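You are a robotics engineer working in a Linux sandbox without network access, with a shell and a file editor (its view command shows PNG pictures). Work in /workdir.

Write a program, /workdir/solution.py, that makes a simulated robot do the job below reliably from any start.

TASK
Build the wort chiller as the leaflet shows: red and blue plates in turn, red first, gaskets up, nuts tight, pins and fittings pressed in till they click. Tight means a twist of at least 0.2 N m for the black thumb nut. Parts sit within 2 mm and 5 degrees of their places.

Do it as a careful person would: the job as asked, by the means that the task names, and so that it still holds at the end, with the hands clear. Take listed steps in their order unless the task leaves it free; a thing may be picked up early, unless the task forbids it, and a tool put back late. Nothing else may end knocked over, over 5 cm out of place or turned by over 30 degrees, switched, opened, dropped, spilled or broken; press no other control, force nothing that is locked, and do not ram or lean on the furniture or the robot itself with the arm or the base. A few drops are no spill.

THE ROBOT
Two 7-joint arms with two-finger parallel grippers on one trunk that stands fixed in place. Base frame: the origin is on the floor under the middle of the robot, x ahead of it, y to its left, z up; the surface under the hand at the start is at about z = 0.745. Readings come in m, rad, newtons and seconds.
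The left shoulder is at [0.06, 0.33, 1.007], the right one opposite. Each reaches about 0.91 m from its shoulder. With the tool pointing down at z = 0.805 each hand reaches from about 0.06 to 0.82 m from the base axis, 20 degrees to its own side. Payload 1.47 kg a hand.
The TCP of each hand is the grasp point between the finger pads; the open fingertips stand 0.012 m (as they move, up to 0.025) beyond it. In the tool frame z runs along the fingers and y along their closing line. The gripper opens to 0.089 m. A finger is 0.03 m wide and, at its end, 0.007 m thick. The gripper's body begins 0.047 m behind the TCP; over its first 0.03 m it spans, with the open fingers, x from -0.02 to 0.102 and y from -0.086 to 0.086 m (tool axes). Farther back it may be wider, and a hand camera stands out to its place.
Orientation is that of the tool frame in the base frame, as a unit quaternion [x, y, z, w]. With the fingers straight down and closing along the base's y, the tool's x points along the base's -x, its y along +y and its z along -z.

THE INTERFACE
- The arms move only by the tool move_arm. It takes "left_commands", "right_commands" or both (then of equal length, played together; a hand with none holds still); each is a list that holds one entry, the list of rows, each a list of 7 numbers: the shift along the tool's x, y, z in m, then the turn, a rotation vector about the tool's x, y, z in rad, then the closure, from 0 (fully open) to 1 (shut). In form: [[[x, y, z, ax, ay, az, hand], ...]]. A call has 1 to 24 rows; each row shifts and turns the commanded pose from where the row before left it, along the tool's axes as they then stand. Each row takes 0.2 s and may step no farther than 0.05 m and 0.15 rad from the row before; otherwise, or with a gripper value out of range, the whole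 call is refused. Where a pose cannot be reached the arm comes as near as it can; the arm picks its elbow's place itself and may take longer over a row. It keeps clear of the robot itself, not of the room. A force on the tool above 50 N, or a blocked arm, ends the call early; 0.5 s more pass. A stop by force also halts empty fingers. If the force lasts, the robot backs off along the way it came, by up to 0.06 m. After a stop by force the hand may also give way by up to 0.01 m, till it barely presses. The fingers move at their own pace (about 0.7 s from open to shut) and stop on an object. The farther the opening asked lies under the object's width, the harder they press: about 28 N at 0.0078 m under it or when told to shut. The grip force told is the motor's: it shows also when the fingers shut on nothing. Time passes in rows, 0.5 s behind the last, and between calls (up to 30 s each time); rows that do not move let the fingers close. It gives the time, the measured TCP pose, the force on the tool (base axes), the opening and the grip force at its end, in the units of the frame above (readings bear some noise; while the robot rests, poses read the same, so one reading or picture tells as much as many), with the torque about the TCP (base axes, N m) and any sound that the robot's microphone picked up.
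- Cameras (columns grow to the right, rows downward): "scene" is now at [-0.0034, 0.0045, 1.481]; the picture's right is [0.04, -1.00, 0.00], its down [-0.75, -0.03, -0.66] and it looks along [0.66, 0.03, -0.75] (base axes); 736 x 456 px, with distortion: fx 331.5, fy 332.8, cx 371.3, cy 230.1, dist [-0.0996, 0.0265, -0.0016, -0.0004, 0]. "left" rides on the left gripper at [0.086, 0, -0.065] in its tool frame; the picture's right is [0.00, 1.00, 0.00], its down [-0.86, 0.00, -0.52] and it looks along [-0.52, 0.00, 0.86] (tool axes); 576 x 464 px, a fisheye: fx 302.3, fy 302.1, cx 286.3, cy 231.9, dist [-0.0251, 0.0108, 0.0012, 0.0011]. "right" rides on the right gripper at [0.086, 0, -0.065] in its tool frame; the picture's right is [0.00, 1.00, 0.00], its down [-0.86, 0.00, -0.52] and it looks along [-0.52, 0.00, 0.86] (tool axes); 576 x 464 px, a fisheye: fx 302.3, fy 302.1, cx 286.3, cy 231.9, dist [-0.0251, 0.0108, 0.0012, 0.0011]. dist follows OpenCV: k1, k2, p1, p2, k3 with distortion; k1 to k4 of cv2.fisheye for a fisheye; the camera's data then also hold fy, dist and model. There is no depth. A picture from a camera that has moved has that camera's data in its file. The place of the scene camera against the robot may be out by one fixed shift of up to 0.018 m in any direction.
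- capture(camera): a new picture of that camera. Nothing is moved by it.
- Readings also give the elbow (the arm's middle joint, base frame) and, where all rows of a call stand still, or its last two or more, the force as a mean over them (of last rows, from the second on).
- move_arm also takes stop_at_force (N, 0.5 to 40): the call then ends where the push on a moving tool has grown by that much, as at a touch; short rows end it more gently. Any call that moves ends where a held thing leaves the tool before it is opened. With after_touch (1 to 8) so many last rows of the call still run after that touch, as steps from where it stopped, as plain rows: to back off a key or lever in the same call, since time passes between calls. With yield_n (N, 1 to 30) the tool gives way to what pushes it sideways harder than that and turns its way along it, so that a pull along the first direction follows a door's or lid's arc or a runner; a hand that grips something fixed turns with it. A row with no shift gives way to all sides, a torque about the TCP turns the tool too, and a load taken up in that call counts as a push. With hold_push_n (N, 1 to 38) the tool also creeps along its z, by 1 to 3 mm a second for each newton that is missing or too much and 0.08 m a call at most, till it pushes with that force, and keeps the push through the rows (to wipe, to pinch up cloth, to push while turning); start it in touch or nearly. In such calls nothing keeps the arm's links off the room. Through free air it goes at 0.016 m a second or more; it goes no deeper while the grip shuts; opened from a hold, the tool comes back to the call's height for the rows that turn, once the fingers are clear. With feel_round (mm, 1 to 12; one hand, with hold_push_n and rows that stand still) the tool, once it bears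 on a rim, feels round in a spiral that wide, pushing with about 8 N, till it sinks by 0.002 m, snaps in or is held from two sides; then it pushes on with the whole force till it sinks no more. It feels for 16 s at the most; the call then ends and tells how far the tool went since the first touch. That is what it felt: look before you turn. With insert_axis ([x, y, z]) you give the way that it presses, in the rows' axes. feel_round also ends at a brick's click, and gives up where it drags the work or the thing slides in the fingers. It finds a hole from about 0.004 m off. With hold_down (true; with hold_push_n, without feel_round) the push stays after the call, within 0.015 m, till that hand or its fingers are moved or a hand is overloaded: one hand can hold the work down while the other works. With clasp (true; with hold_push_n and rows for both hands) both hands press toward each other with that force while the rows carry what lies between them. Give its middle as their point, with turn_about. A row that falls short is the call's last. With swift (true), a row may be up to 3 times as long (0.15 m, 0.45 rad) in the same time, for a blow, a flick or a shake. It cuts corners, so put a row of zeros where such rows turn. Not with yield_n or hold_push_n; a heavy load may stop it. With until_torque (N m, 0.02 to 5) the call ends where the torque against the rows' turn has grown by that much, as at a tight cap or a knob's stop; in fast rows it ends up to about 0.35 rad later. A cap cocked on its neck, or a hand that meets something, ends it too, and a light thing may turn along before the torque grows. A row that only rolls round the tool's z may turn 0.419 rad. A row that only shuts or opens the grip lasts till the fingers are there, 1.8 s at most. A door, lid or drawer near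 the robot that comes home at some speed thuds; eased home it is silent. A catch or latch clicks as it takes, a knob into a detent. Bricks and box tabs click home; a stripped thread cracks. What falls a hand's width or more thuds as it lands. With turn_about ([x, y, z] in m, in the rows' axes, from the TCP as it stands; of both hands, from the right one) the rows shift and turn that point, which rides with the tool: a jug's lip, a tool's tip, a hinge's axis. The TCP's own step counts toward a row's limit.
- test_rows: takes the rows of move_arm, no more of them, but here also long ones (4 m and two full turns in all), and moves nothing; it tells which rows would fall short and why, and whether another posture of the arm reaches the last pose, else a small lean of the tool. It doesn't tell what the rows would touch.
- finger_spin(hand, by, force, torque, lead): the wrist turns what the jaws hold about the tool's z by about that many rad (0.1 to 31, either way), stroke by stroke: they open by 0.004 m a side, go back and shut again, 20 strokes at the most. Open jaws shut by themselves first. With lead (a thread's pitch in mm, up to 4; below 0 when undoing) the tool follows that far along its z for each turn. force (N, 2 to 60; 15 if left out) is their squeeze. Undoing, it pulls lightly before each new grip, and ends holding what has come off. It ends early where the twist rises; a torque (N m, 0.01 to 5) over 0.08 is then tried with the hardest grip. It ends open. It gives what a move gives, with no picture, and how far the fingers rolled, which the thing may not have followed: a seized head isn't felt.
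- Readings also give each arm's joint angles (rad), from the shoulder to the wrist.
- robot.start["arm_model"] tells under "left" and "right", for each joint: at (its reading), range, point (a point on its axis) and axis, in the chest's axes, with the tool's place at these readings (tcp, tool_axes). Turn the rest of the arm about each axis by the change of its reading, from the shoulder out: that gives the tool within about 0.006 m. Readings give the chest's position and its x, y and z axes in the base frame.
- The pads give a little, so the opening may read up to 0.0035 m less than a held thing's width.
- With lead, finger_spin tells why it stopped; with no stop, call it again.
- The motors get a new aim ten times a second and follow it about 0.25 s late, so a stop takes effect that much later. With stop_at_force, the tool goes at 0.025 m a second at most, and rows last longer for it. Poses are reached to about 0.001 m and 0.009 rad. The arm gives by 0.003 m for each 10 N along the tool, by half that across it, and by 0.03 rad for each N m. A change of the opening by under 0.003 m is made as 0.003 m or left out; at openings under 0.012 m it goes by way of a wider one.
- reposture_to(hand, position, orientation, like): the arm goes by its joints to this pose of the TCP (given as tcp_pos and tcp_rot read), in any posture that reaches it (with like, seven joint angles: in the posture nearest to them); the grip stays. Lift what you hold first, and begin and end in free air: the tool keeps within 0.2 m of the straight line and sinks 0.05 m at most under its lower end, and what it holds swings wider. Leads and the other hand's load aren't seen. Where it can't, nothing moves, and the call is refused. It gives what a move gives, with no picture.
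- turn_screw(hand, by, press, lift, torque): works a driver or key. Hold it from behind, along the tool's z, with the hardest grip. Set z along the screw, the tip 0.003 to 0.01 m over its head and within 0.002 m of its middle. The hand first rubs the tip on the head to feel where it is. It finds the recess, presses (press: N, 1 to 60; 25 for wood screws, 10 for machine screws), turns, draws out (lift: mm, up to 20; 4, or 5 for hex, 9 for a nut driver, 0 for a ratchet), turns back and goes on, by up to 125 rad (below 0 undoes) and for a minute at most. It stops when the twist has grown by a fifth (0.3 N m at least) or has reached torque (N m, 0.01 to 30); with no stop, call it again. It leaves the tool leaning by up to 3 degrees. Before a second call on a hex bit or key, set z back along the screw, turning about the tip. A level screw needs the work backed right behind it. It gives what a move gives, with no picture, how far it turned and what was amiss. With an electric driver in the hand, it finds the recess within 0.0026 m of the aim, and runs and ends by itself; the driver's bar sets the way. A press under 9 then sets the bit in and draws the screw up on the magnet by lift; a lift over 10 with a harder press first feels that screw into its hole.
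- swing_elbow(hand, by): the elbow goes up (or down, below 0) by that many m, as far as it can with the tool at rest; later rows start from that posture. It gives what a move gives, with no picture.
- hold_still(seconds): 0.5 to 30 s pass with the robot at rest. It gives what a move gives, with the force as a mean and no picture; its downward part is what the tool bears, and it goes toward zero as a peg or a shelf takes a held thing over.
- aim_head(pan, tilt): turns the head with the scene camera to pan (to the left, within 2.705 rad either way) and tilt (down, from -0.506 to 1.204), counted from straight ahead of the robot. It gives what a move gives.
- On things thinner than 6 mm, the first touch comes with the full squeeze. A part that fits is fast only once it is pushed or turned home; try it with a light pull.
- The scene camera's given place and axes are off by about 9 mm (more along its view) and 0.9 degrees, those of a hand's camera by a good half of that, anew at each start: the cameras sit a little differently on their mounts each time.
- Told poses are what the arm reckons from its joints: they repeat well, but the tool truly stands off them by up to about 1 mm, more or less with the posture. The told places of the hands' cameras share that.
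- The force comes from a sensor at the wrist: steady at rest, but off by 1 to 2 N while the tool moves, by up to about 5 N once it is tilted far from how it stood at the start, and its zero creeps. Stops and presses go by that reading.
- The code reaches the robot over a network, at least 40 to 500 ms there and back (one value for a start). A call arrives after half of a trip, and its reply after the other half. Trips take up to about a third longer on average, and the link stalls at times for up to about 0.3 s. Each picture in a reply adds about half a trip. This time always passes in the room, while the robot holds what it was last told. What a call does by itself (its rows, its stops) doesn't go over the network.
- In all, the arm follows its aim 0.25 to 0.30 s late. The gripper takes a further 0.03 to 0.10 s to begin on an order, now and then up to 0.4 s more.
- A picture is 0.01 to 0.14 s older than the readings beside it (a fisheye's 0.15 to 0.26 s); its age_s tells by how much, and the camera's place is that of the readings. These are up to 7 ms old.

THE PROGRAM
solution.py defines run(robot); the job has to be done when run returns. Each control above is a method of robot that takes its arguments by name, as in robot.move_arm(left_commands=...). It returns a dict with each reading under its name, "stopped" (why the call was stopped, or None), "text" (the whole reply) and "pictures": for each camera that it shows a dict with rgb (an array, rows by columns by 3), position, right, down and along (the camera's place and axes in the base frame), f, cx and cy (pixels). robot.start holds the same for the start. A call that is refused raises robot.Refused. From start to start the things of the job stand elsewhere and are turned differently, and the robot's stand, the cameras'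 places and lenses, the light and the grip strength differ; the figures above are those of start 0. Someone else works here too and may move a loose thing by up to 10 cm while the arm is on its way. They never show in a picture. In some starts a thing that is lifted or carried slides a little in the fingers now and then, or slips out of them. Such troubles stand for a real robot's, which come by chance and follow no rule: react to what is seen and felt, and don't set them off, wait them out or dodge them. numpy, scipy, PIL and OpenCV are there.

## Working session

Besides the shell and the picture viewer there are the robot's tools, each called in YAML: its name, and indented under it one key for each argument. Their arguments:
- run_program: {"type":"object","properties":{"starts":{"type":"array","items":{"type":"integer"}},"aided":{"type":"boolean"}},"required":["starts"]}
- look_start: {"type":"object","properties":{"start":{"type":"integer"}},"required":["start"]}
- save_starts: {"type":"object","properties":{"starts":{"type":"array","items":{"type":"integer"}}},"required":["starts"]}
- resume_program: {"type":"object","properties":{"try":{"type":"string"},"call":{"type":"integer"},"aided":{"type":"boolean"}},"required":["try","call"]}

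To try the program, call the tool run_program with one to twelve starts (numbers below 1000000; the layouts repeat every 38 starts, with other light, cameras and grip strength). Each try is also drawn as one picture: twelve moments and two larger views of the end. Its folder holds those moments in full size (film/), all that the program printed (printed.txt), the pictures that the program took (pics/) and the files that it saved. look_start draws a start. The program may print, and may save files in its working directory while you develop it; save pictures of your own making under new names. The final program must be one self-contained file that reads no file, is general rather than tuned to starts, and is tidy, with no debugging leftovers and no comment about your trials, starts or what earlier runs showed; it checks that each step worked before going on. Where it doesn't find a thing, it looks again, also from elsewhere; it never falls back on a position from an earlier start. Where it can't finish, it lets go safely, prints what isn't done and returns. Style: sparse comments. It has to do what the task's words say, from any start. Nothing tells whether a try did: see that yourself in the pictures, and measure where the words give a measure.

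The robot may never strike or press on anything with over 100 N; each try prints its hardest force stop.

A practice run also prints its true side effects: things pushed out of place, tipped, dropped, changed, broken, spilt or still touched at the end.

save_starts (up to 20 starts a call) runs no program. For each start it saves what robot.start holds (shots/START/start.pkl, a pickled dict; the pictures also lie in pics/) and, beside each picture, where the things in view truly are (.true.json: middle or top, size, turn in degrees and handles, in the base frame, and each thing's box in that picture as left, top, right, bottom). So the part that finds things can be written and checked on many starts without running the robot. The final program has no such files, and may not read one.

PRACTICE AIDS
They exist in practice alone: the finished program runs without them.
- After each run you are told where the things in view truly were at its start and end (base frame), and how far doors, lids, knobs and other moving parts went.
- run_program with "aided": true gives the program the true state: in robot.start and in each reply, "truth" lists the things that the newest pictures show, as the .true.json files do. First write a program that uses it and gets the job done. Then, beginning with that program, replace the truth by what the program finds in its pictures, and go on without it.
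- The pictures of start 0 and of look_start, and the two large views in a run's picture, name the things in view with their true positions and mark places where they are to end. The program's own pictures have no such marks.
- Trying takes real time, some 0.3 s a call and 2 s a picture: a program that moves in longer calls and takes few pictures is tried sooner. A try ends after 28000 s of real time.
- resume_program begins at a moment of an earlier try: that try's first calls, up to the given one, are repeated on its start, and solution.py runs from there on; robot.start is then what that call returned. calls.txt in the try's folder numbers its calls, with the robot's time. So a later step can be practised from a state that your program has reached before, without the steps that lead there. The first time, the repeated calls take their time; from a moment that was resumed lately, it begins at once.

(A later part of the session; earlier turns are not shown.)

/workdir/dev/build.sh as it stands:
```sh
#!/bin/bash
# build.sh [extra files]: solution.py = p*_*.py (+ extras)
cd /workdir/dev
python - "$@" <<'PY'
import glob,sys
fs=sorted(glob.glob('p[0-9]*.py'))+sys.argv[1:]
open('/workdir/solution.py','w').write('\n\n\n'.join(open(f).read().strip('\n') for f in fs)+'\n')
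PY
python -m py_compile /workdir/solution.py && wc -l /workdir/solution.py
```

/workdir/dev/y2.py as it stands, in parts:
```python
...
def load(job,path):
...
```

View /workdir/runs/028_start32/film.png

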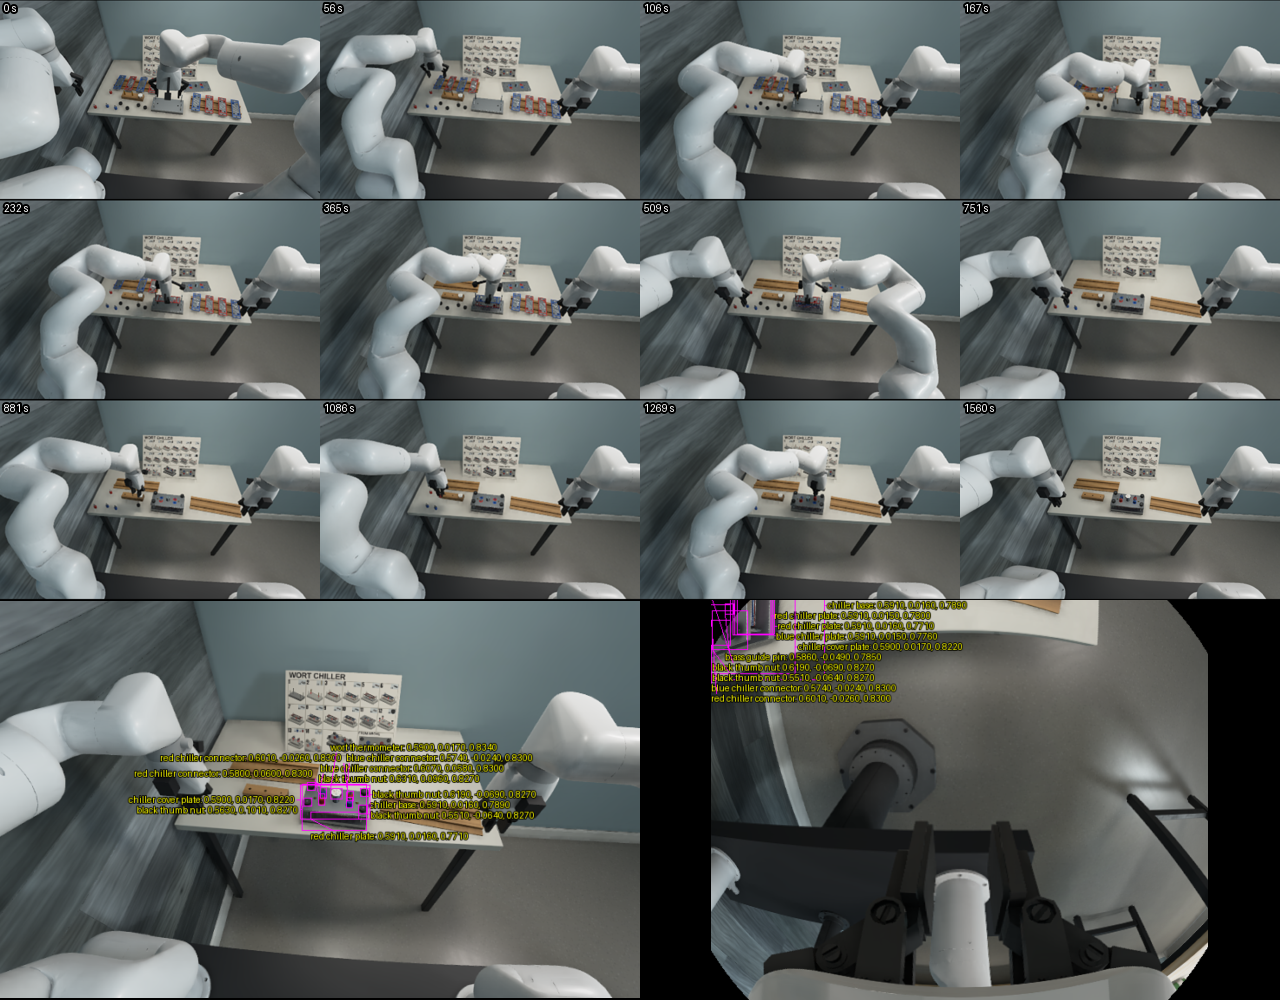

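```bash
cd /workdir/dev && ./build.sh && grep -nE "open\(|pickle|truth|log\(|print\(|import " /workdir/solution.py; mkdir -p final1 && cp p[0-9]*.py final1/ && cp ../solution.py final1/solution.py && md5sum ../solution.py
```

```text
1948 /workdir/solution.py
2:from contextlib import suppress
3:from copy import copy
4:from functools import cache, partial
5:from itertools import product
7:import cv2
8:import numpy as np
9:from scipy.ndimage import gaussian_filter, map_coordinates
10:from scipy.spatial.transform import Rotation
1902:                print(f'Setback: {latest}.')
1943:            print(f'Stopped: {trouble}. Not done: ' + ', '.join(name for name, _ in steps[k:]) + '.')
1946:        print('The chiller is built.')
e9a6acb9553d324c6b4d399f4b300acd  ../solution.py
```

run_program:
  starts: [419,420,423,424]

```text
start 419: the program ran to its end; ended at 1448 s after 846 calls; force stops 0; side effects: none; picture: runs/029_start419/film.png
truly, at the start (base frame, m): chiller base middle [0.653, -0.009, 0.789], turned -90.0 degrees; red chiller plate middle [0.765, 0.183, 0.762], turned -5.0 degrees; blue chiller plate middle [0.609, -0.187, 0.762], turned -2.0 degrees; red chiller plate middle [0.779, 0.352, 0.762], turned -5.0 degrees; blue chiller plate middle [0.772, 0.267, 0.762], turned -5.0 degrees; red chiller plate middle [0.602, -0.357, 0.762], turned -2.0 degrees; blue chiller plate middle [0.599, -0.442, 0.762], turned -2.0 degrees; red chiller plate middle [0.606, -0.272, 0.762], turned -2.0 degrees; blue chiller plate middle [0.785, 0.437, 0.762], turned -5.0 degrees; chiller cover plate middle [0.778, -0.254, 0.762], turned -85.0 degrees; brass guide pin middle [0.645, 0.262, 0.779], turned -88.0 degrees; brass guide pin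 middle [0.647, 0.207, 0.779], turned -88.0 degrees; black thumb nut middle [0.66, 0.341, 0.753], turned -108.0 degrees; black thumb nut middle [0.548, 0.295, 0.753], turned -71.0 degrees; black thumb nut middle [0.572, 0.242, 0.753], turned -110.0 degrees; black thumb nut middle [0.554, 0.176, 0.753], turned -120.0 degrees
truly, at the end (base frame, m): chiller base middle [0.651, -0.01, 0.789], turned -92.0 degrees; red chiller plate middle [0.651, -0.01, 0.771], turned -92.0 degrees; blue chiller plate middle [0.65, -0.01, 0.775], turned -92.0 degrees; chiller cover plate middle [0.65, -0.01, 0.821], turned -92.0 degrees; brass guide pin middle [0.652, 0.055, 0.785], turned -92.0 degrees; brass guide pin middle [0.649, -0.075, 0.785], turned -92.0 degrees; black thumb nut middle [0.614, -0.092, 0.821], turned -122.0 degrees; black thumb nut middle [0.687, 0.072, 0.82], turned 174.0 degrees; black thumb nut middle [0.682, -0.094, 0.821], turned -85.0 degrees; black thumb nut middle [0.619, 0.074, 0.82], turned 98.0 degrees; red chiller connector middle [0.662, -0.052, 0.83], turned -155.0 degrees; blue chiller connector middle [0.665, 0.032, 0.83], turned -75.0 degrees; blue chiller connector middle [0.635, -0.051, 0.83], turned -74.0 degrees; red chiller connector middle [0.638, 0.033, 0.829], turned -93.0 degrees; wort thermometer middle [0.65, -0.01, 0.833], turned -95.0 degrees; plate rest middle [0.604, -0.314, 0.752], turned -92.0 degrees
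The chiller is built.

start 420: the program ran to its end; ended at 1377 s after 811 calls; force stops 2, the hardest at 50 N; side effects: none; picture: runs/029_start420/film.png
truly, at the start (base frame, m): chiller base middle [0.65, -0.004, 0.789], turned -86.0 degrees; red chiller plate middle [0.762, 0.19, 0.762], turned -2.0 degrees; blue chiller plate middle [0.633, -0.186, 0.762], turned -1.0 degrees; red chiller plate middle [0.769, 0.36, 0.762], turned -2.0 degrees; blue chiller plate middle [0.766, 0.275, 0.762], turned -2.0 degrees; red chiller plate middle [0.63, -0.356, 0.762], turned -1.0 degrees; blue chiller plate middle [0.628, -0.441, 0.762], turned -1.0 degrees; red chiller plate middle [0.632, -0.271, 0.762], turned -1.0 degrees; blue chiller plate middle [0.772, 0.445, 0.762], turned -2.0 degrees; chiller cover plate middle [0.79, -0.221, 0.762], turned -91.0 degrees; brass guide pin middle [0.641, 0.337, 0.779], turned -91.0 degrees; brass guide pin middle [0.641, 0.282, 0.779], turned -91.0 degrees; black thumb nut middle [0.587, 0.321, 0.753], turned -78.0 degrees; black thumb nut middle [0.583, 0.271, 0.753], turned -96.0 degrees; black thumb nut middle [0.578, 0.217, 0.753], turned -77.0 degrees; black thumb nut middle [0.55, 0.127, 0.753], turned -118.0 degrees
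truly, at the end (base frame, m): chiller base middle [0.648, -0.004, 0.789], turned -87.0 degrees; red chiller plate middle [0.648, -0.005, 0.771], turned -87.0 degrees; blue chiller plate middle [0.648, -0.005, 0.775], turned -87.0 degrees; chiller cover plate middle [0.648, -0.004, 0.821], turned -87.0 degrees; brass guide pin middle [0.645, 0.06, 0.785], turned -87.0 degrees; brass guide pin middle [0.652, -0.069, 0.785], turned -87.0 degrees; black thumb nut middle [0.619, -0.089, 0.821], turned -66.0 degrees; black thumb nut middle [0.678, 0.08, 0.82], turned 116.0 degrees; black thumb nut middle [0.687, -0.085, 0.821], turned -74.0 degrees; black thumb nut middle [0.61, 0.077, 0.82], turned 86.0 degrees; red chiller connector middle [0.632, 0.037, 0.829], turned -122.0 degrees; blue chiller connector middle [0.659, 0.038, 0.829], turned -93.0 degrees; blue chiller connector middle [0.637, -0.047, 0.83], turned -86.0 degrees; red chiller connector middle [0.664, -0.046, 0.83], turned -15.0 degrees; wort thermometer middle [0.648, -0.004, 0.833], turned -86.0 degrees; plate rest middle [0.631, -0.313, 0.752], turned -91.0 degrees
The chiller is built.

start 423: the program ran to its end; ended at 1341 s after 788 calls; force stops 0; side effects: none; picture: runs/029_start423/film.png
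truly, at the start (base frame, m): chiller base middle [0.599, 0.018, 0.789], turned -95.0 degrees; red chiller plate middle [0.776, 0.212, 0.762], turned 7.0 degrees; blue chiller plate middle [0.585, -0.189, 0.762], turned 9.0 degrees; red chiller plate middle [0.756, 0.38, 0.762], turned 7.0 degrees; blue chiller plate middle [0.766, 0.296, 0.762], turned 7.0 degrees; red chiller plate middle [0.613, -0.357, 0.762], turned 9.0 degrees; blue chiller plate middle [0.627, -0.441, 0.762], turned 9.0 degrees; red chiller plate middle [0.599, -0.273, 0.762], turned 9.0 degrees; blue chiller plate middle [0.746, 0.465, 0.762], turned 7.0 degrees; chiller cover plate middle [0.797, -0.226, 0.762], turned -93.0 degrees; brass guide pin middle [0.622, 0.337, 0.779], turned -90.0 degrees; brass guide pin middle [0.623, 0.282, 0.779], turned -90.0 degrees; black thumb nut middle [0.537, 0.352, 0.753], turned -84.0 degrees; black thumb nut middle [0.554, 0.264, 0.753], turned -91.0 degrees; black thumb nut middle [0.538, 0.214, 0.753], turned -80.0 degrees; black thumb nut middle [0.561, 0.161, 0.753], turned -100.0 degrees
truly, at the end (base frame, m): chiller base middle [0.598, 0.018, 0.789], turned -95.0 degrees; red chiller plate middle [0.598, 0.018, 0.771], turned 85.0 degrees; blue chiller plate middle [0.598, 0.018, 0.776], turned 85.0 degrees; chiller cover plate middle [0.598, 0.017, 0.822], turned -95.0 degrees; brass guide pin middle [0.604, 0.083, 0.785], turned -95.0 degrees; brass guide pin middle [0.592, -0.047, 0.785], turned -95.0 degrees; black thumb nut middle [0.557, -0.061, 0.821], turned -59.0 degrees; black thumb nut middle [0.64, 0.098, 0.821], turned -72.0 degrees; black thumb nut middle [0.625, -0.068, 0.821], turned -48.0 degrees; black thumb nut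 middle [0.572, 0.104, 0.821], turned -141.0 degrees; red chiller connector middle [0.607, -0.026, 0.83], turned 43.0 degrees; blue chiller connector middle [0.615, 0.058, 0.83], turned -109.0 degrees; blue chiller connector middle [0.58, -0.023, 0.83], turned -117.0 degrees; red chiller connector middle [0.588, 0.06, 0.83], turned -99.0 degrees; wort thermometer middle [0.597, 0.017, 0.833], turned -95.0 degrees; plate rest middle [0.606, -0.315, 0.752], turned -81.0 degrees
The chiller is built.

start 424: the program ran to its end; ended at 1220 s after 840 calls; force stops 1, the hardest at 50 N; side effects: none; picture: runs/029_start424/film.png
truly, at the start (base frame, m): chiller base middle [0.637, 0.004, 0.789], turned -114.0 degrees; red chiller plate middle [0.767, 0.197, 0.762], turned 6.0 degrees; blue chiller plate middle [0.594, -0.179, 0.762], turned 6.0 degrees; red chiller plate middle [0.749, 0.366, 0.762], turned 6.0 degrees; blue chiller plate middle [0.758, 0.282, 0.762], turned 6.0 degrees; red chiller plate middle [0.611, -0.348, 0.762], turned 6.0 degrees; blue chiller plate middle [0.62, -0.432, 0.762], turned 6.0 degrees; red chiller plate middle [0.603, -0.263, 0.762], turned 6.0 degrees; blue chiller plate middle [0.74, 0.451, 0.762], turned 6.0 degrees; chiller cover plate middle [0.773, -0.266, 0.762], turned -99.0 degrees; brass guide pin middle [0.637, 0.264, 0.779], turned -98.0 degrees; brass guide pin middle [0.63, 0.21, 0.779], turned -98.0 degrees; black thumb nut middle [0.567, 0.347, 0.753], turned -72.0 degrees; black thumb nut middle [0.636, 0.335, 0.753], turned -61.0 degrees; black thumb nut middle [0.56, 0.23, 0.753], turned -79.0 degrees; black thumb nut middle [0.564, 0.152, 0.753], turned -75.0 degrees
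truly, at the end (base frame, m): chiller base middle [0.636, 0.004, 0.789], turned -115.0 degrees; red chiller plate middle [0.635, 0.004, 0.78], turned 65.0 degrees; red chiller plate middle [0.636, 0.003, 0.771], turned 65.0 degrees; blue chiller plate middle [0.636, 0.004, 0.776], turned 65.0 degrees; chiller cover plate middle [0.636, 0.004, 0.822], turned -115.0 degrees; brass guide pin middle [0.663, 0.063, 0.785], turned -99.0 degrees; brass guide pin middle [0.609, -0.055, 0.785], turned -100.0 degrees; black thumb nut middle [0.64, 0.094, 0.821], turned -83.0 degrees; black thumb nut middle [0.632, -0.085, 0.821], turned -39.0 degrees; black thumb nut middle [0.701, 0.065, 0.821], turned -52.0 degrees; black thumb nut middle [0.57, -0.057, 0.821], turned -45.0 degrees; red chiller connector middle [0.631, -0.039, 0.83], turned -79.0 degrees; blue chiller connector middle [0.666, 0.037, 0.83], turned -82.0 degrees; blue chiller connector middle [0.606, -0.028, 0.83], turned -80.0 degrees; red chiller connector middle [0.641, 0.048, 0.83], turned -79.0 degrees; wort thermometer middle [0.636, 0.004, 0.833], turned -96.0 degrees
The chiller is built.
```

```bash
cd /workdir; ls runs/029_start423 runs/029_start423/film; ls runs/029_start423/pics | wc -l; grep -n "torque" runs/029_start423/calls.txt | tail -8 | cut -c1-250; head -5 runs/029_start423/calls.txt | cut -c1-250
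```

```text
runs/029_start423:
calls.txt
film
film.png
pics
printed.txt
solution.py

runs/029_start423/film:
00_0s.png
01_51s.png
02_95s.png
03_150s.png
04_233s.png
05_321s.png
06_490s.png
07_642s.png
08_793s.png
09_983s.png
10_1149s.png
11_1341s.png
232
1 4.8 s reposture_to
2 8.5 s reposture_to
3 11.6 s reposture_to
4 12.8 s hold_still
5 13.1 s capture
```

View /workdir/runs/029_start423/film.png

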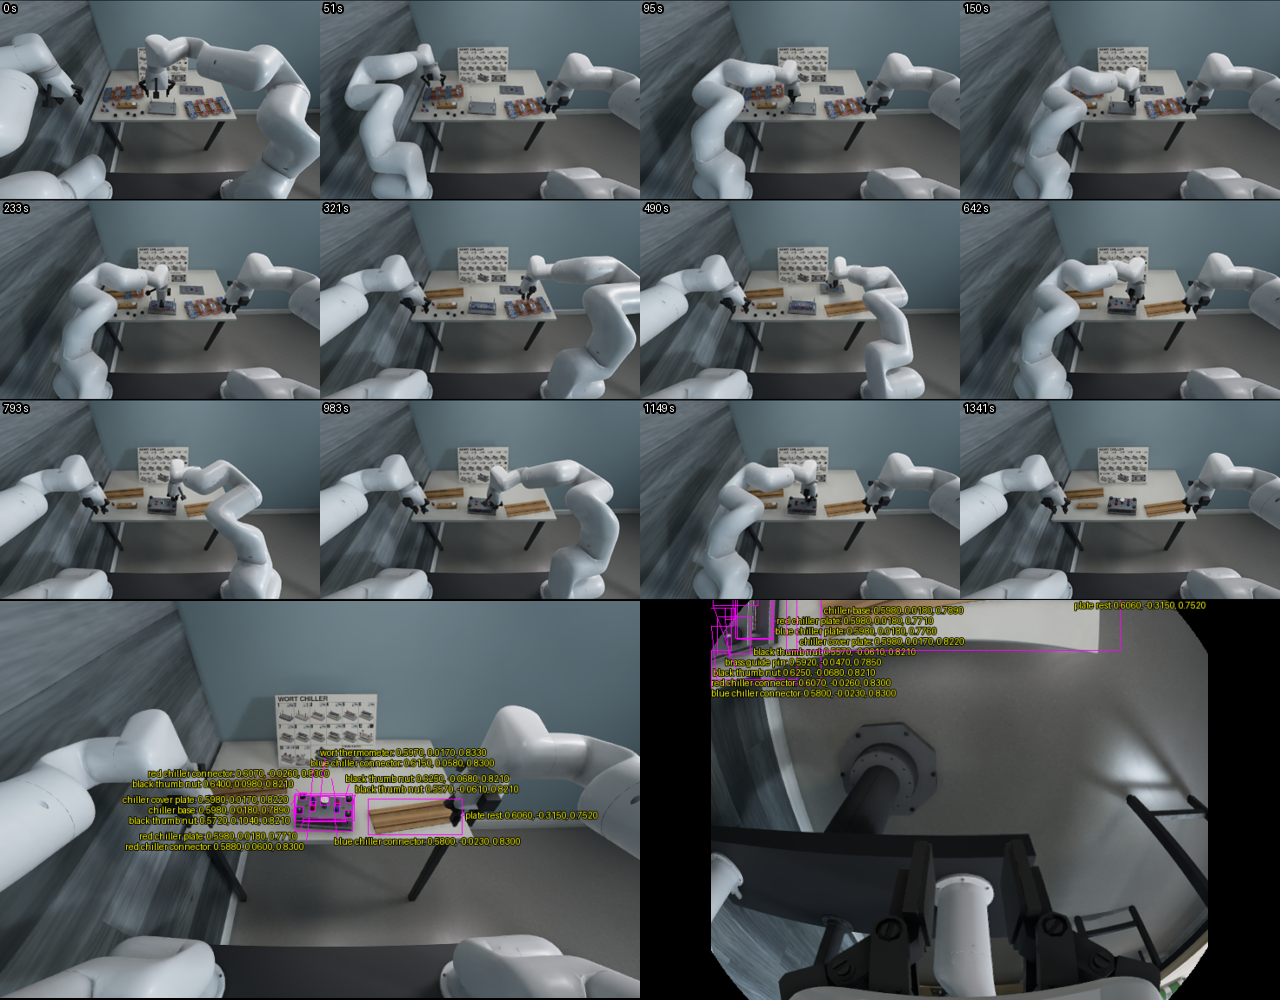

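```bash
cd /workdir && ls runs/029_start423/pics | sed -n 1,70p | tr '\n' ' '; ls start0/pics; cat start0/pics/000_right.json | head -30; python - <<'E'
import json,glob
f=sorted(glob.glob('/workdir/shots/0/pics/*.true.json'))[0]
t=json.load(open(f)); 
for x in (t if isinstance(t,list) else t.get('things',t))[:4]: print(x)
E
```

```text
000_left.json 000_left.png 000_right.json 000_right.png 000_scene.json 000_scene.png 006_right.json 006_right.png 010_right.json 010_right.png 014_right.json 014_right.png 019_right.json 019_right.png 024_right.json 024_right.png 029_left.json 029_left.png 033_left.json 033_left.png 037_left.json 037_left.png 042_left.json 042_left.png 047_left.json 047_left.png 052_left.json 052_left.png 056_left.json 056_left.png 066_left.json 066_left.png 086_left.json 086_left.png 092_left.json 092_left.png 096_left.json 096_left.png 105_left.json 105_left.png 125_left.json 125_left.png 131_left.json 131_left.png 134_left.json 134_left.png 143_left.json 143_left.png 147_left.json 147_left.png 157_left.json 157_left.png 161_left.json 161_left.png 165_left.json 165_left.png 174_left.json 174_left.png 177_left.json 177_left.png 187_left.json 187_left.png 192_left.json 192_left.png 195_left.json 195_left.png 204_left.json 204_left.png 207_left.json 207_left.png 000_left.json
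000_left.png
000_right.json
000_right.png
000_scene.json
000_scene.png
{"position": [0.4777, -0.0448, 1.087], "right": [-0.0005, 1.0, -0.0001], "down": [0.8575, 0.0005, 0.5144], "along": [0.5144, 0.0002, -0.8575], "f": 302.3, "cx": 286.3, "cy": 231.9, "fy": 302.1, "dist": [-0.0251, 0.0108, 0.0012, 0.0011], "model": "fisheye", "age_s": 0.175}{'name': 'chiller base', 'centre': [0.676, 0.007, 0.789], 'size': [0.2, 0.1, 0.089], 'yaw': -75.0, 'tilt': 0, 'foot_top_z': [0.745, 0.834], 'box': [54, 256, 150, 340]}
{'name': 'red chiller plate', 'centre': [0.774, 0.213, 0.762], 'size': [0.15, 0.052, 0.004], 'yaw': 5.0, 'tilt': 0, 'foot_top_z': [0.76, 0.764], 'box': [183, 304, 225, 353]}
{'name': 'blue chiller plate', 'centre': [0.597, -0.16, 0.762], 'size': [0.15, 0.052, 0.004], 'yaw': 1.0, 'tilt': 0, 'foot_top_z': [0.76, 0.764], 'box': [21, 227, 61, 285]}
{'name': 'red chiller plate', 'centre': [0.76, 0.383, 0.762], 'size': [0.15, 0.052, 0.004], 'yaw': 5.0, 'tilt': 0, 'foot_top_z': [0.76, 0.764], 'box': [268, 302, 301, 351]}
```

```bash
cd /workdir && python - <<'E'
import cv2,numpy as np
ims=[cv2.imread(f'runs/029_start423/pics/{n}.png') for n in ('131_left','161_left','010_right','006_right')]
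ims=[(255*(cv2.resize(i,None,fx=1.4,fy=1.4,interpolation=cv2.INTER_CUBIC)/255.)**.8).astype(np.uint8) for i in ims]
cv2.imwrite('/tmp/a.png',np.vstack([np.hstack(ims[:2]),np.hstack(ims[2:])]))
E
ls /workdir/*.png /workdir/dev/*.png /tmp/*.png 2>/dev/null | head -60
```

```text
/tmp/a.png
```

View /tmp/a.png

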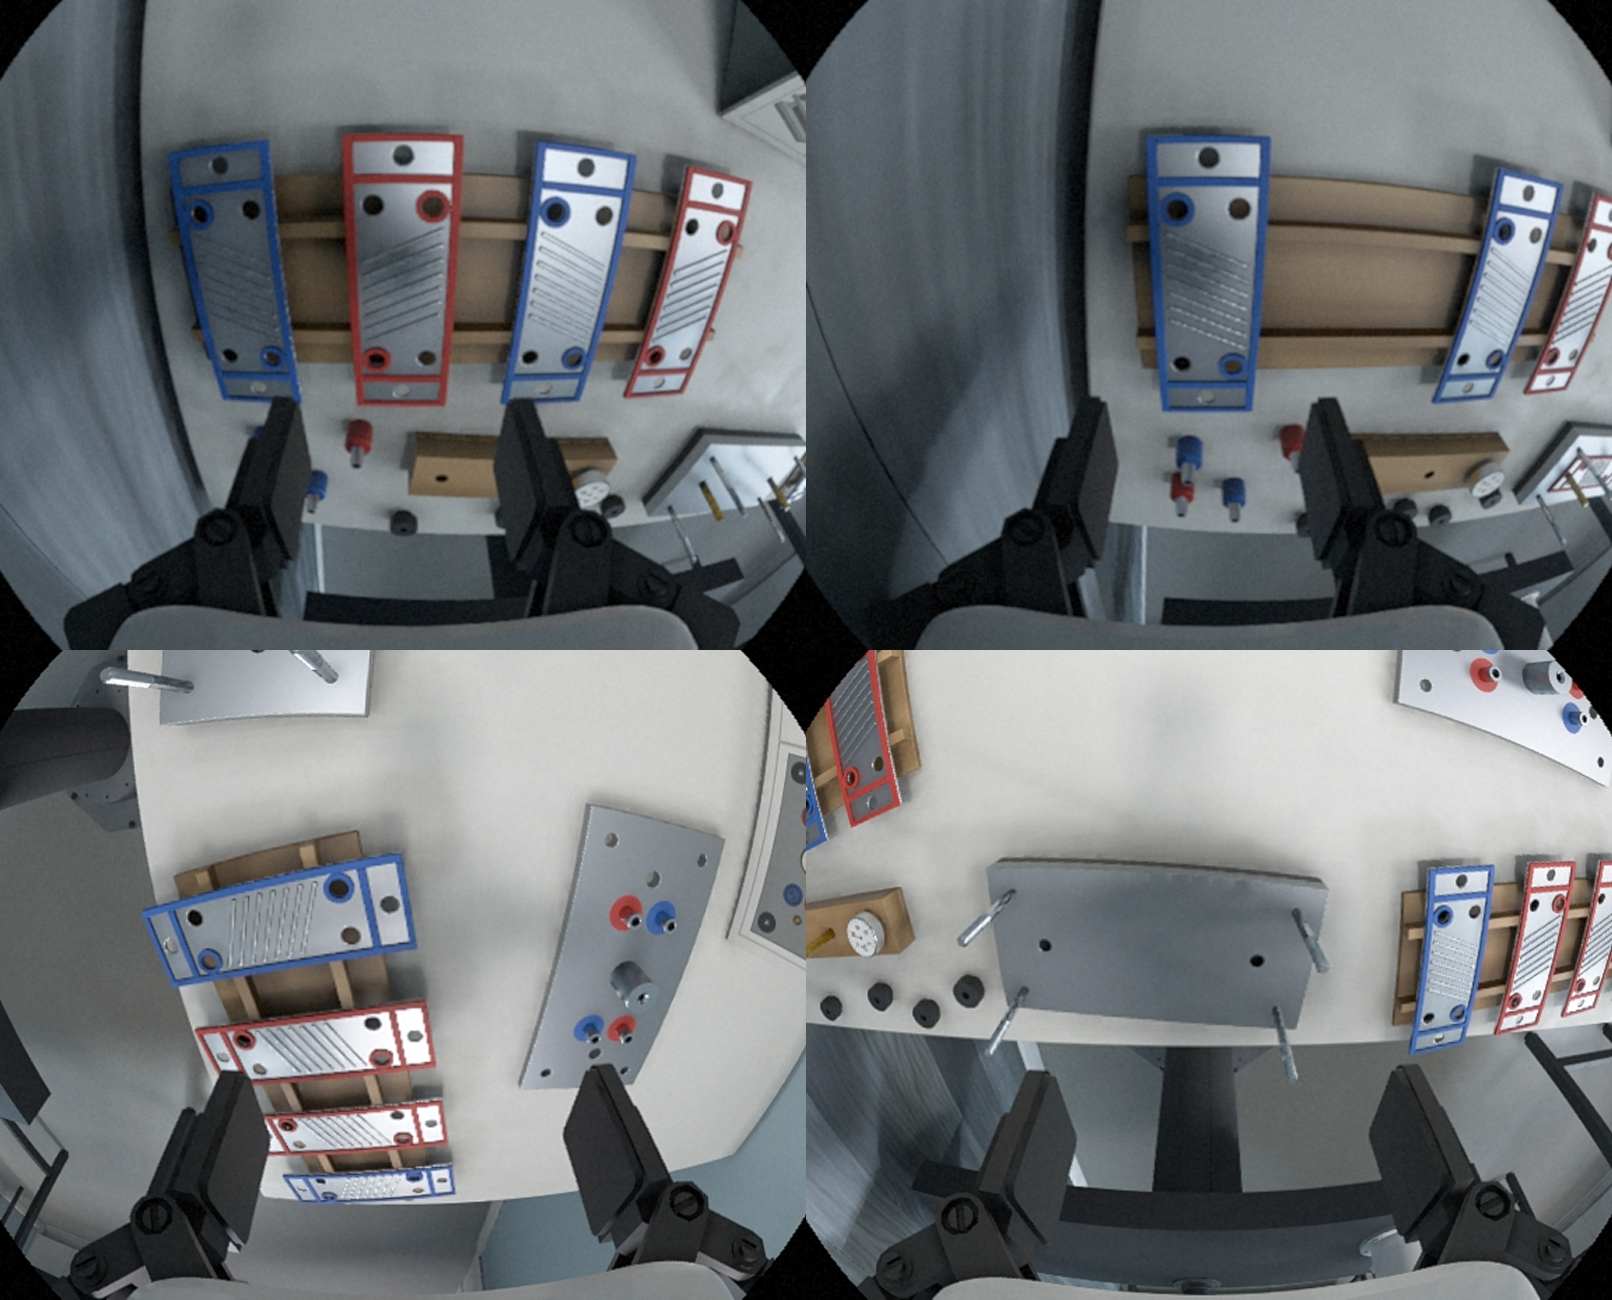

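```bash
cd /workdir; md5sum solution.py
```

```text
e9a6acb9553d324c6b4d399f4b300acd  solution.py
```

run_program:
  starts: [426,428,429,433,435,438,449,451]

```text
start 426: the program ran to its end; ended at 909 s after 599 calls; force stops 0; side effects: none; picture: runs/030_start426/film.png
truly, at the start (base frame, m): chiller base middle [0.658, 0.02, 0.789], turned -98.0 degrees; red chiller plate middle [0.763, 0.206, 0.762], turned 4.0 degrees; blue chiller plate middle [0.592, -0.195, 0.762], turned 4.0 degrees; red chiller plate middle [0.752, 0.375, 0.762], turned 4.0 degrees; blue chiller plate middle [0.757, 0.29, 0.762], turned 4.0 degrees; red chiller plate middle [0.603, -0.364, 0.762], turned 4.0 degrees; blue chiller plate middle [0.608, -0.449, 0.762], turned 4.0 degrees; red chiller plate middle [0.598, -0.28, 0.762], turned 4.0 degrees; blue chiller plate middle [0.746, 0.46, 0.762], turned 4.0 degrees; chiller cover plate middle [0.773, -0.267, 0.762], turned -79.0 degrees; brass guide pin middle [0.618, 0.288, 0.779], turned -85.0 degrees; brass guide pin middle [0.622, 0.233, 0.779], turned -85.0 degrees; black thumb nut middle [0.546, 0.347, 0.753], turned -102.0 degrees; black thumb nut middle [0.559, 0.302, 0.753], turned -92.0 degrees; black thumb nut middle [0.549, 0.254, 0.753], turned -98.0 degrees; black thumb nut middle [0.56, 0.151, 0.753], turned -113.0 degrees
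truly, at the end (base frame, m): chiller base middle [0.657, 0.02, 0.789], turned -99.0 degrees; red chiller plate middle [0.657, 0.02, 0.78], turned -99.0 degrees; red chiller plate middle [0.658, 0.02, 0.771], turned 81.0 degrees; blue chiller plate middle [0.657, 0.02, 0.785], turned 81.0 degrees; blue chiller plate middle [0.658, 0.02, 0.804], turned 81.0 degrees; red chiller plate middle [0.657, 0.02, 0.789], turned 81.0 degrees; blue chiller plate middle [0.657, 0.02, 0.776], turned 81.0 degrees; chiller cover plate middle [0.656, 0.021, 0.826], turned -99.0 degrees; brass guide pin middle [0.647, -0.044, 0.785], turned -84.0 degrees; black thumb nut middle [0.703, 0.096, 0.827], turned -97.0 degrees; black thumb nut middle [0.61, -0.057, 0.827], turned -86.0 degrees; black thumb nut middle [0.636, 0.107, 0.82], turned -167.0 degrees; black thumb nut middle [0.677, -0.067, 0.831], turned -108.0 degrees; red chiller connector middle [0.533, 0.39, 0.762], turned -85.0 degrees; blue chiller connector middle [0.54, 0.427, 0.762], turned -74.0 degrees; blue chiller connector middle [0.637, 0.489, 0.762], turned -94.0 degrees
Setback: the base is not where it was.
Setback: the base is not where it was.
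Setback: the base is not where it was.
Setback: the base is not where it was.
Setback: the base is not where it was.
Setback: the base is not where it was.
Setback: the base is not where it was.
Stopped: the base is not where it was. Not done: tightening the nuts, a red fitting, a red fitting, a blue fitting, a blue fitting, a thermometer.

start 428: the program ran to its end; ended at 1438 s after 909 calls; force stops 0; side effects: none; picture: runs/030_start428/film.png
truly, at the start (base frame, m): chiller base middle [0.658, 0.006, 0.789], turned -117.0 degrees; red chiller plate middle [0.763, 0.206, 0.762], turned -7.0 degrees; blue chiller plate middle [0.63, -0.181, 0.762], turned -3.0 degrees; red chiller plate middle [0.783, 0.375, 0.762], turned -7.0 degrees; blue chiller plate middle [0.773, 0.291, 0.762], turned -7.0 degrees; red chiller plate middle [0.621, -0.351, 0.762], turned -3.0 degrees; blue chiller plate middle [0.616, -0.436, 0.762], turned -3.0 degrees; red chiller plate middle [0.626, -0.266, 0.762], turned -3.0 degrees; blue chiller plate middle [0.793, 0.459, 0.762], turned -7.0 degrees; chiller cover plate middle [0.788, -0.263, 0.762], turned -92.0 degrees; brass guide pin middle [0.618, 0.265, 0.779], turned -86.0 degrees; brass guide pin middle [0.621, 0.21, 0.779], turned -86.0 degrees; black thumb nut middle [0.545, 0.329, 0.753], turned -99.0 degrees; black thumb nut middle [0.598, 0.33, 0.753], turned -94.0 degrees; black thumb nut middle [0.547, 0.205, 0.753], turned -82.0 degrees; black thumb nut middle [0.55, 0.158, 0.753], turned -81.0 degrees
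truly, at the end (base frame, m): chiller base middle [0.658, 0.006, 0.789], turned -117.0 degrees; red chiller plate middle [0.657, 0.006, 0.771], turned 63.0 degrees; red chiller plate middle [0.657, 0.005, 0.78], turned -118.0 degrees; blue chiller plate middle [0.658, 0.006, 0.775], turned 63.0 degrees; chiller cover plate middle [0.657, 0.006, 0.821], turned -117.0 degrees; brass guide pin middle [0.628, -0.052, 0.785], turned -87.0 degrees; black thumb nut middle [0.589, -0.052, 0.82], turned -129.0 degrees; black thumb nut middle [0.726, 0.064, 0.82], turned 122.0 degrees; black thumb nut middle [0.65, -0.084, 0.821], turned -79.0 degrees; black thumb nut middle [0.665, 0.095, 0.82], turned 128.0 degrees; red chiller connector middle [0.65, -0.038, 0.829], turned -73.0 degrees; blue chiller connector middle [0.688, 0.037, 0.829], turned -53.0 degrees; blue chiller connector middle [0.625, -0.025, 0.83], turned -98.0 degrees; red chiller connector middle [0.664, 0.049, 0.829], turned -64.0 degrees; wort thermometer middle [0.657, 0.006, 0.833], turned -87.0 degrees; plate rest middle [0.623, -0.308, 0.752], turned -93.0 degrees
Setback: the red plate has slid in the hand.
Setback: the red plate slipped out of the hand.
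Setback: the red plate slipped out of the hand.
The chiller is built.

start 429: the program ran to its end; ended at 1526 s after 795 calls; force stops 0; side effects: none; picture: runs/030_start429/film.png
truly, at the start (base frame, m): chiller base middle [0.487, -0.484, 0.789], turned -98.0 degrees; red chiller plate middle [0.674, -0.395, 0.762], turned -45.0 degrees; blue chiller plate middle [0.336, -0.569, 0.762], turned -50.0 degrees; red chiller plate middle [0.795, -0.275, 0.762], turned -45.0 degrees; blue chiller plate middle [0.735, -0.335, 0.762], turned -45.0 degrees; red chiller plate middle [0.206, -0.679, 0.762], turned -50.0 degrees; blue chiller plate middle [0.141, -0.733, 0.762], turned -50.0 degrees; red chiller plate middle [0.271, -0.624, 0.762], turned -50.0 degrees; blue chiller plate middle [0.856, -0.216, 0.762], turned -45.0 degrees; chiller cover plate middle [0.366, -0.749, 0.762], turned -138.0 degrees; brass guide pin middle [0.639, -0.257, 0.779], turned -143.0 degrees; brass guide pin middle [0.595, -0.291, 0.779], turned -143.0 degrees; black thumb nut middle [0.62, -0.153, 0.753], turned -151.0 degrees; black thumb nut middle [0.666, -0.208, 0.753], turned -126.0 degrees; black thumb nut middle [0.551, -0.229, 0.753], turned -141.0 degrees; black thumb nut middle [0.507, -0.262, 0.753], turned -103.0 degrees
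truly, at the end (base frame, m): chiller base middle [0.485, -0.484, 0.789], turned -99.0 degrees; red chiller plate middle [0.486, -0.484, 0.789], turned -99.0 degrees; red chiller plate middle [0.485, -0.485, 0.798], turned -100.0 degrees; blue chiller plate middle [0.485, -0.484, 0.793], turned -99.0 degrees; red chiller plate middle [0.485, -0.484, 0.771], turned -99.0 degrees; blue chiller plate middle [0.486, -0.484, 0.802], turned -100.0 degrees; chiller cover plate middle [0.486, -0.485, 0.821], turned -99.0 degrees; brass guide pin middle [0.475, -0.548, 0.786], turned -144.0 degrees; brass guide pin middle [0.496, -0.42, 0.785], turned -144.0 degrees; black thumb nut middle [0.439, -0.561, 0.821], turned -110.0 degrees; black thumb nut middle [0.506, -0.571, 0.821], turned -113.0 degrees; black thumb nut middle [0.532, -0.407, 0.82], turned 124.0 degrees; black thumb nut middle [0.465, -0.397, 0.82], turned 170.0 degrees; red chiller connector middle [0.493, -0.528, 0.83], turned 48.0 degrees; blue chiller connector middle [0.506, -0.445, 0.829], turned -157.0 degrees; blue chiller connector middle [0.466, -0.524, 0.83], turned -99.0 degrees
The chiller is built.

start 433: the program ran to its end; ended at 1309 s after 839 calls; force stops 1, the hardest at 50 N; side effects: none; picture: runs/030_start433/film.png
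truly, at the start (base frame, m): chiller base middle [0.639, 0.013, 0.789], turned -59.0 degrees; red chiller plate middle [0.771, 0.2, 0.762], turned 6.0 degrees; blue chiller plate middle [0.583, -0.16, 0.762], turned 7.0 degrees; red chiller plate middle [0.754, 0.369, 0.762], turned 6.0 degrees; blue chiller plate middle [0.762, 0.285, 0.762], turned 6.0 degrees; red chiller plate middle [0.603, -0.329, 0.762], turned 7.0 degrees; blue chiller plate middle [0.614, -0.414, 0.762], turned 7.0 degrees; red chiller plate middle [0.593, -0.245, 0.762], turned 7.0 degrees; blue chiller plate middle [0.745, 0.454, 0.762], turned 6.0 degrees; chiller cover plate middle [0.777, -0.233, 0.762], turned -81.0 degrees; brass guide pin middle [0.634, 0.276, 0.779], turned -88.0 degrees; brass guide pin middle [0.637, 0.221, 0.779], turned -88.0 degrees; black thumb nut middle [0.548, 0.322, 0.753], turned -69.0 degrees; black thumb nut middle [0.608, 0.331, 0.753], turned -115.0 degrees; black thumb nut middle [0.535, 0.202, 0.753], turned -91.0 degrees; black thumb nut middle [0.56, 0.156, 0.753], turned -96.0 degrees
truly, at the end (base frame, m): chiller base middle [0.637, 0.011, 0.789], turned -61.0 degrees; red chiller plate middle [0.638, 0.011, 0.78], turned -61.0 degrees; red chiller plate middle [0.638, 0.011, 0.771], turned -61.0 degrees; blue chiller plate middle [0.638, 0.011, 0.776], turned -61.0 degrees; chiller cover plate middle [0.637, 0.011, 0.822], turned -61.0 degrees; brass guide pin middle [0.606, 0.068, 0.785], turned -91.0 degrees; brass guide pin middle [0.669, -0.045, 0.785], turned -91.0 degrees; black thumb nut middle [0.648, -0.078, 0.821], turned -55.0 degrees; black thumb nut middle [0.626, 0.1, 0.821], turned -89.0 degrees; black thumb nut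 middle [0.708, -0.044, 0.821], turned 65.0 degrees; black thumb nut middle [0.567, 0.067, 0.821], turned -145.0 degrees; red chiller connector middle [0.669, -0.019, 0.83], turned -59.0 degrees; blue chiller connector middle [0.645, -0.032, 0.83], turned -95.0 degrees; blue chiller connector middle [0.628, 0.054, 0.83], turned -111.0 degrees; red chiller connector middle [0.605, 0.041, 0.83], turned -74.0 degrees; wort thermometer middle [0.637, 0.011, 0.833], turned -91.0 degrees
Setback: the base is not where it was.
The chiller is built.

start 435: the program ran to its end; ended at 1267 s after 835 calls; force stops 1, the hardest at 50 N; side effects: none; picture: runs/030_start435/film.png
truly, at the start (base frame, m): chiller base middle [0.597, 0.021, 0.789], turned -93.0 degrees; red chiller plate middle [0.76, 0.186, 0.762], turned -7.0 degrees; blue chiller plate middle [0.616, -0.164, 0.762], turned 8.0 degrees; red chiller plate middle [0.78, 0.355, 0.762], turned -7.0 degrees; blue chiller plate middle [0.77, 0.271, 0.762], turned -7.0 degrees; red chiller plate middle [0.639, -0.332, 0.762], turned 8.0 degrees; blue chiller plate middle [0.65, -0.417, 0.762], turned 8.0 degrees; red chiller plate middle [0.627, -0.248, 0.762], turned 8.0 degrees; blue chiller plate middle [0.79, 0.44, 0.762], turned -7.0 degrees; chiller cover plate middle [0.803, -0.259, 0.762], turned -81.0 degrees; brass guide pin middle [0.639, 0.304, 0.779], turned -91.0 degrees; brass guide pin middle [0.638, 0.249, 0.779], turned -91.0 degrees; black thumb nut middle [0.583, 0.348, 0.753], turned -88.0 degrees; black thumb nut middle [0.548, 0.268, 0.753], turned -82.0 degrees; black thumb nut middle [0.567, 0.201, 0.753], turned -97.0 degrees; black thumb nut middle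 [0.687, 0.069, 0.753], turned -76.0 degrees
truly, at the end (base frame, m): chiller base middle [0.596, 0.021, 0.789], turned -93.0 degrees; red chiller plate middle [0.596, 0.021, 0.771], turned -93.0 degrees; red chiller plate middle [0.596, 0.021, 0.78], turned -93.0 degrees; blue chiller plate middle [0.596, 0.021, 0.775], turned 87.0 degrees; chiller cover plate middle [0.596, 0.021, 0.821], turned -93.0 degrees; brass guide pin middle [0.6, 0.086, 0.785], turned -93.0 degrees; brass guide pin middle [0.592, -0.044, 0.785], turned -94.0 degrees; black thumb nut middle [0.625, -0.064, 0.821], turned -91.0 degrees; black thumb nut middle [0.567, 0.106, 0.82], turned 117.0 degrees; black thumb nut middle [0.635, 0.102, 0.82], turned 113.0 degrees; black thumb nut middle [0.557, -0.06, 0.82], turned -113.0 degrees; red chiller connector middle [0.585, 0.064, 0.829], turned -121.0 degrees; blue chiller connector middle [0.612, 0.062, 0.829], turned -80.0 degrees; blue chiller connector middle [0.58, -0.02, 0.829], turned -120.0 degrees; red chiller connector middle [0.607, -0.022, 0.829], turned -81.0 degrees; wort thermometer middle [0.596, 0.021, 0.833], turned -93.0 degrees
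The chiller is built.

start 438: the program ran to its end; ended at 1500 s after 862 calls; force stops 0; side effects: none; picture: runs/030_start438/film.png
truly, at the start (base frame, m): chiller base middle [0.596, 0.023, 0.789], turned -91.0 degrees; red chiller plate middle [0.772, 0.203, 0.762], turned 5.0 degrees; blue chiller plate middle [0.611, -0.195, 0.762], turned -6.0 degrees; red chiller plate middle [0.757, 0.373, 0.762], turned 5.0 degrees; blue chiller plate middle [0.765, 0.288, 0.762], turned 5.0 degrees; red chiller plate middle [0.594, -0.364, 0.762], turned -6.0 degrees; blue chiller plate middle [0.586, -0.449, 0.762], turned -6.0 degrees; red chiller plate middle [0.603, -0.279, 0.762], turned -6.0 degrees; blue chiller plate middle [0.75, 0.457, 0.762], turned 5.0 degrees; chiller cover plate middle [0.795, -0.242, 0.762], turned -103.0 degrees; brass guide pin middle [0.637, 0.27, 0.779], turned -89.0 degrees; brass guide pin middle [0.637, 0.215, 0.779], turned -89.0 degrees; black thumb nut middle [0.553, 0.346, 0.753], turned -120.0 degrees; black thumb nut middle [0.544, 0.302, 0.753], turned -95.0 degrees; black thumb nut middle [0.545, 0.242, 0.753], turned -86.0 degrees; black thumb nut middle [0.579, 0.159, 0.753], turned -92.0 degrees
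truly, at the end (base frame, m): chiller base middle [0.595, 0.022, 0.789], turned -91.0 degrees; red chiller plate middle [0.595, 0.022, 0.78], turned 88.0 degrees; red chiller plate middle [0.595, 0.023, 0.771], turned 89.0 degrees; blue chiller plate middle [0.595, 0.023, 0.775], turned 89.0 degrees; chiller cover plate middle [0.594, 0.023, 0.821], turned -91.0 degrees; brass guide pin middle [0.596, 0.087, 0.785], turned -91.0 degrees; brass guide pin middle [0.593, -0.043, 0.785], turned -91.0 degrees; black thumb nut middle [0.63, 0.105, 0.82], turned 63.0 degrees; black thumb nut middle [0.562, 0.106, 0.82], turned 107.0 degrees; black thumb nut middle [0.627, -0.061, 0.821], turned -88.0 degrees; black thumb nut middle [0.559, -0.06, 0.82], turned -122.0 degrees; red chiller connector middle [0.607, -0.019, 0.829], turned -79.0 degrees; blue chiller connector middle [0.609, 0.065, 0.829], turned -88.0 degrees; blue chiller connector middle [0.58, -0.019, 0.829], turned -127.0 degrees; red chiller connector middle [0.582, 0.065, 0.829], turned -93.0 degrees; wort thermometer middle [0.594, 0.023, 0.833], turned -91.0 degrees
The chiller is built.

start 449: the program ran to its end; ended at 1264 s after 828 calls; force stops 0; side effects: none; picture: runs/030_start449/film.png
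truly, at the start (base frame, m): chiller base middle [0.619, 0.014, 0.789], turned -120.0 degrees; red chiller plate middle [0.768, 0.206, 0.762], turned 5.0 degrees; blue chiller plate middle [0.634, -0.19, 0.762], turned 0.0 degrees; red chiller plate middle [0.754, 0.376, 0.762], turned 5.0 degrees; blue chiller plate middle [0.761, 0.291, 0.762], turned 5.0 degrees; red chiller plate middle [0.635, -0.36, 0.762], turned 0.0 degrees; blue chiller plate middle [0.635, -0.445, 0.762], turned 0.0 degrees; red chiller plate middle [0.634, -0.275, 0.762], turned 0.0 degrees; blue chiller plate middle [0.747, 0.46, 0.762], turned 5.0 degrees; chiller cover plate middle [0.8, -0.229, 0.762], turned -91.0 degrees; brass guide pin middle [0.63, 0.298, 0.779], turned -86.0 degrees; brass guide pin middle [0.633, 0.243, 0.779], turned -86.0 degrees; black thumb nut middle [0.555, 0.333, 0.753], turned -76.0 degrees; black thumb nut middle [0.539, 0.267, 0.753], turned -88.0 degrees; black thumb nut middle [0.54, 0.205, 0.753], turned -90.0 degrees; black thumb nut middle [0.567, 0.161, 0.753], turned -90.0 degrees
truly, at the end (base frame, m): chiller base middle [0.618, 0.014, 0.789], turned -121.0 degrees; red chiller plate middle [0.617, 0.014, 0.78], turned 59.0 degrees; red chiller plate middle [0.618, 0.014, 0.771], turned 59.0 degrees; blue chiller plate middle [0.618, 0.015, 0.775], turned 59.0 degrees; chiller cover plate middle [0.618, 0.014, 0.821], turned -121.0 degrees; brass guide pin middle [0.584, -0.041, 0.785], turned -90.0 degrees; black thumb nut middle [0.69, 0.068, 0.82], turned 132.0 degrees; black thumb nut middle [0.546, -0.039, 0.821], turned -111.0 degrees; black thumb nut middle [0.631, 0.103, 0.82], turned 116.0 degrees; black thumb nut middle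 [0.604, -0.074, 0.821], turned -91.0 degrees; red chiller connector middle [0.607, -0.028, 0.83], turned -32.0 degrees; blue chiller connector middle [0.651, 0.043, 0.829], turned -113.0 degrees; blue chiller connector middle [0.584, -0.014, 0.829], turned -80.0 degrees; red chiller connector middle [0.628, 0.057, 0.829], turned -106.0 degrees; wort thermometer middle [0.618, 0.015, 0.834], turned -91.0 degrees; plate rest middle [0.635, -0.317, 0.752], turned -90.0 degrees
The chiller is built.

start 451: the program ran to its end; ended at 1451 s after 840 calls; force stops 0; side effects: none; picture: runs/030_start451/film.png
truly, at the start (base frame, m): chiller base middle [0.69, 0.009, 0.789], turned -111.0 degrees; red chiller plate middle [0.76, 0.197, 0.762], turned -5.0 degrees; blue chiller plate middle [0.617, -0.186, 0.762], turned 0.0 degrees; red chiller plate middle [0.775, 0.366, 0.762], turned -5.0 degrees; blue chiller plate middle [0.768, 0.281, 0.762], turned -5.0 degrees; red chiller plate middle [0.618, -0.356, 0.762], turned 0.0 degrees; blue chiller plate middle [0.619, -0.441, 0.762], turned 0.0 degrees; red chiller plate middle [0.618, -0.271, 0.762], turned 0.0 degrees; blue chiller plate middle [0.782, 0.451, 0.762], turned -5.0 degrees; chiller cover plate middle [0.794, -0.249, 0.762], turned -82.0 degrees; brass guide pin middle [0.639, 0.275, 0.779], turned -88.0 degrees; brass guide pin middle [0.641, 0.22, 0.779], turned -88.0 degrees; black thumb nut middle [0.57, 0.342, 0.753], turned -106.0 degrees; black thumb nut middle [0.587, 0.281, 0.753], turned -99.0 degrees; black thumb nut middle [0.57, 0.227, 0.753], turned -100.0 degrees; black thumb nut middle [0.553, 0.098, 0.753], turned -79.0 degrees
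truly, at the end (base frame, m): chiller base middle [0.689, 0.009, 0.789], turned -112.0 degrees; red chiller plate middle [0.689, 0.009, 0.771], turned -112.0 degrees; red chiller plate middle [0.689, 0.009, 0.78], turned -112.0 degrees; blue chiller plate middle [0.689, 0.009, 0.775], turned -112.0 degrees; chiller cover plate middle [0.689, 0.009, 0.821], turned -112.0 degrees; brass guide pin middle [0.665, -0.052, 0.785], turned -82.0 degrees; black thumb nut middle [0.688, 0.098, 0.82], turned 86.0 degrees; black thumb nut middle [0.751, 0.074, 0.82], turned 121.0 degrees; black thumb nut middle [0.627, -0.056, 0.82], turned -151.0 degrees; black thumb nut middle [0.69, -0.081, 0.821], turned -86.0 degrees; red chiller connector middle [0.692, 0.053, 0.829], turned -57.0 degrees; blue chiller connector middle [0.717, 0.043, 0.83], turned -71.0 degrees; blue chiller connector middle [0.661, -0.025, 0.829], turned -131.0 degrees; red chiller connector middle [0.686, -0.035, 0.83], turned -75.0 degrees; wort thermometer middle [0.689, 0.009, 0.833], turned 172.0 degrees; plate rest middle [0.618, -0.314, 0.752], turned -90.0 degrees
The chiller is built.
```

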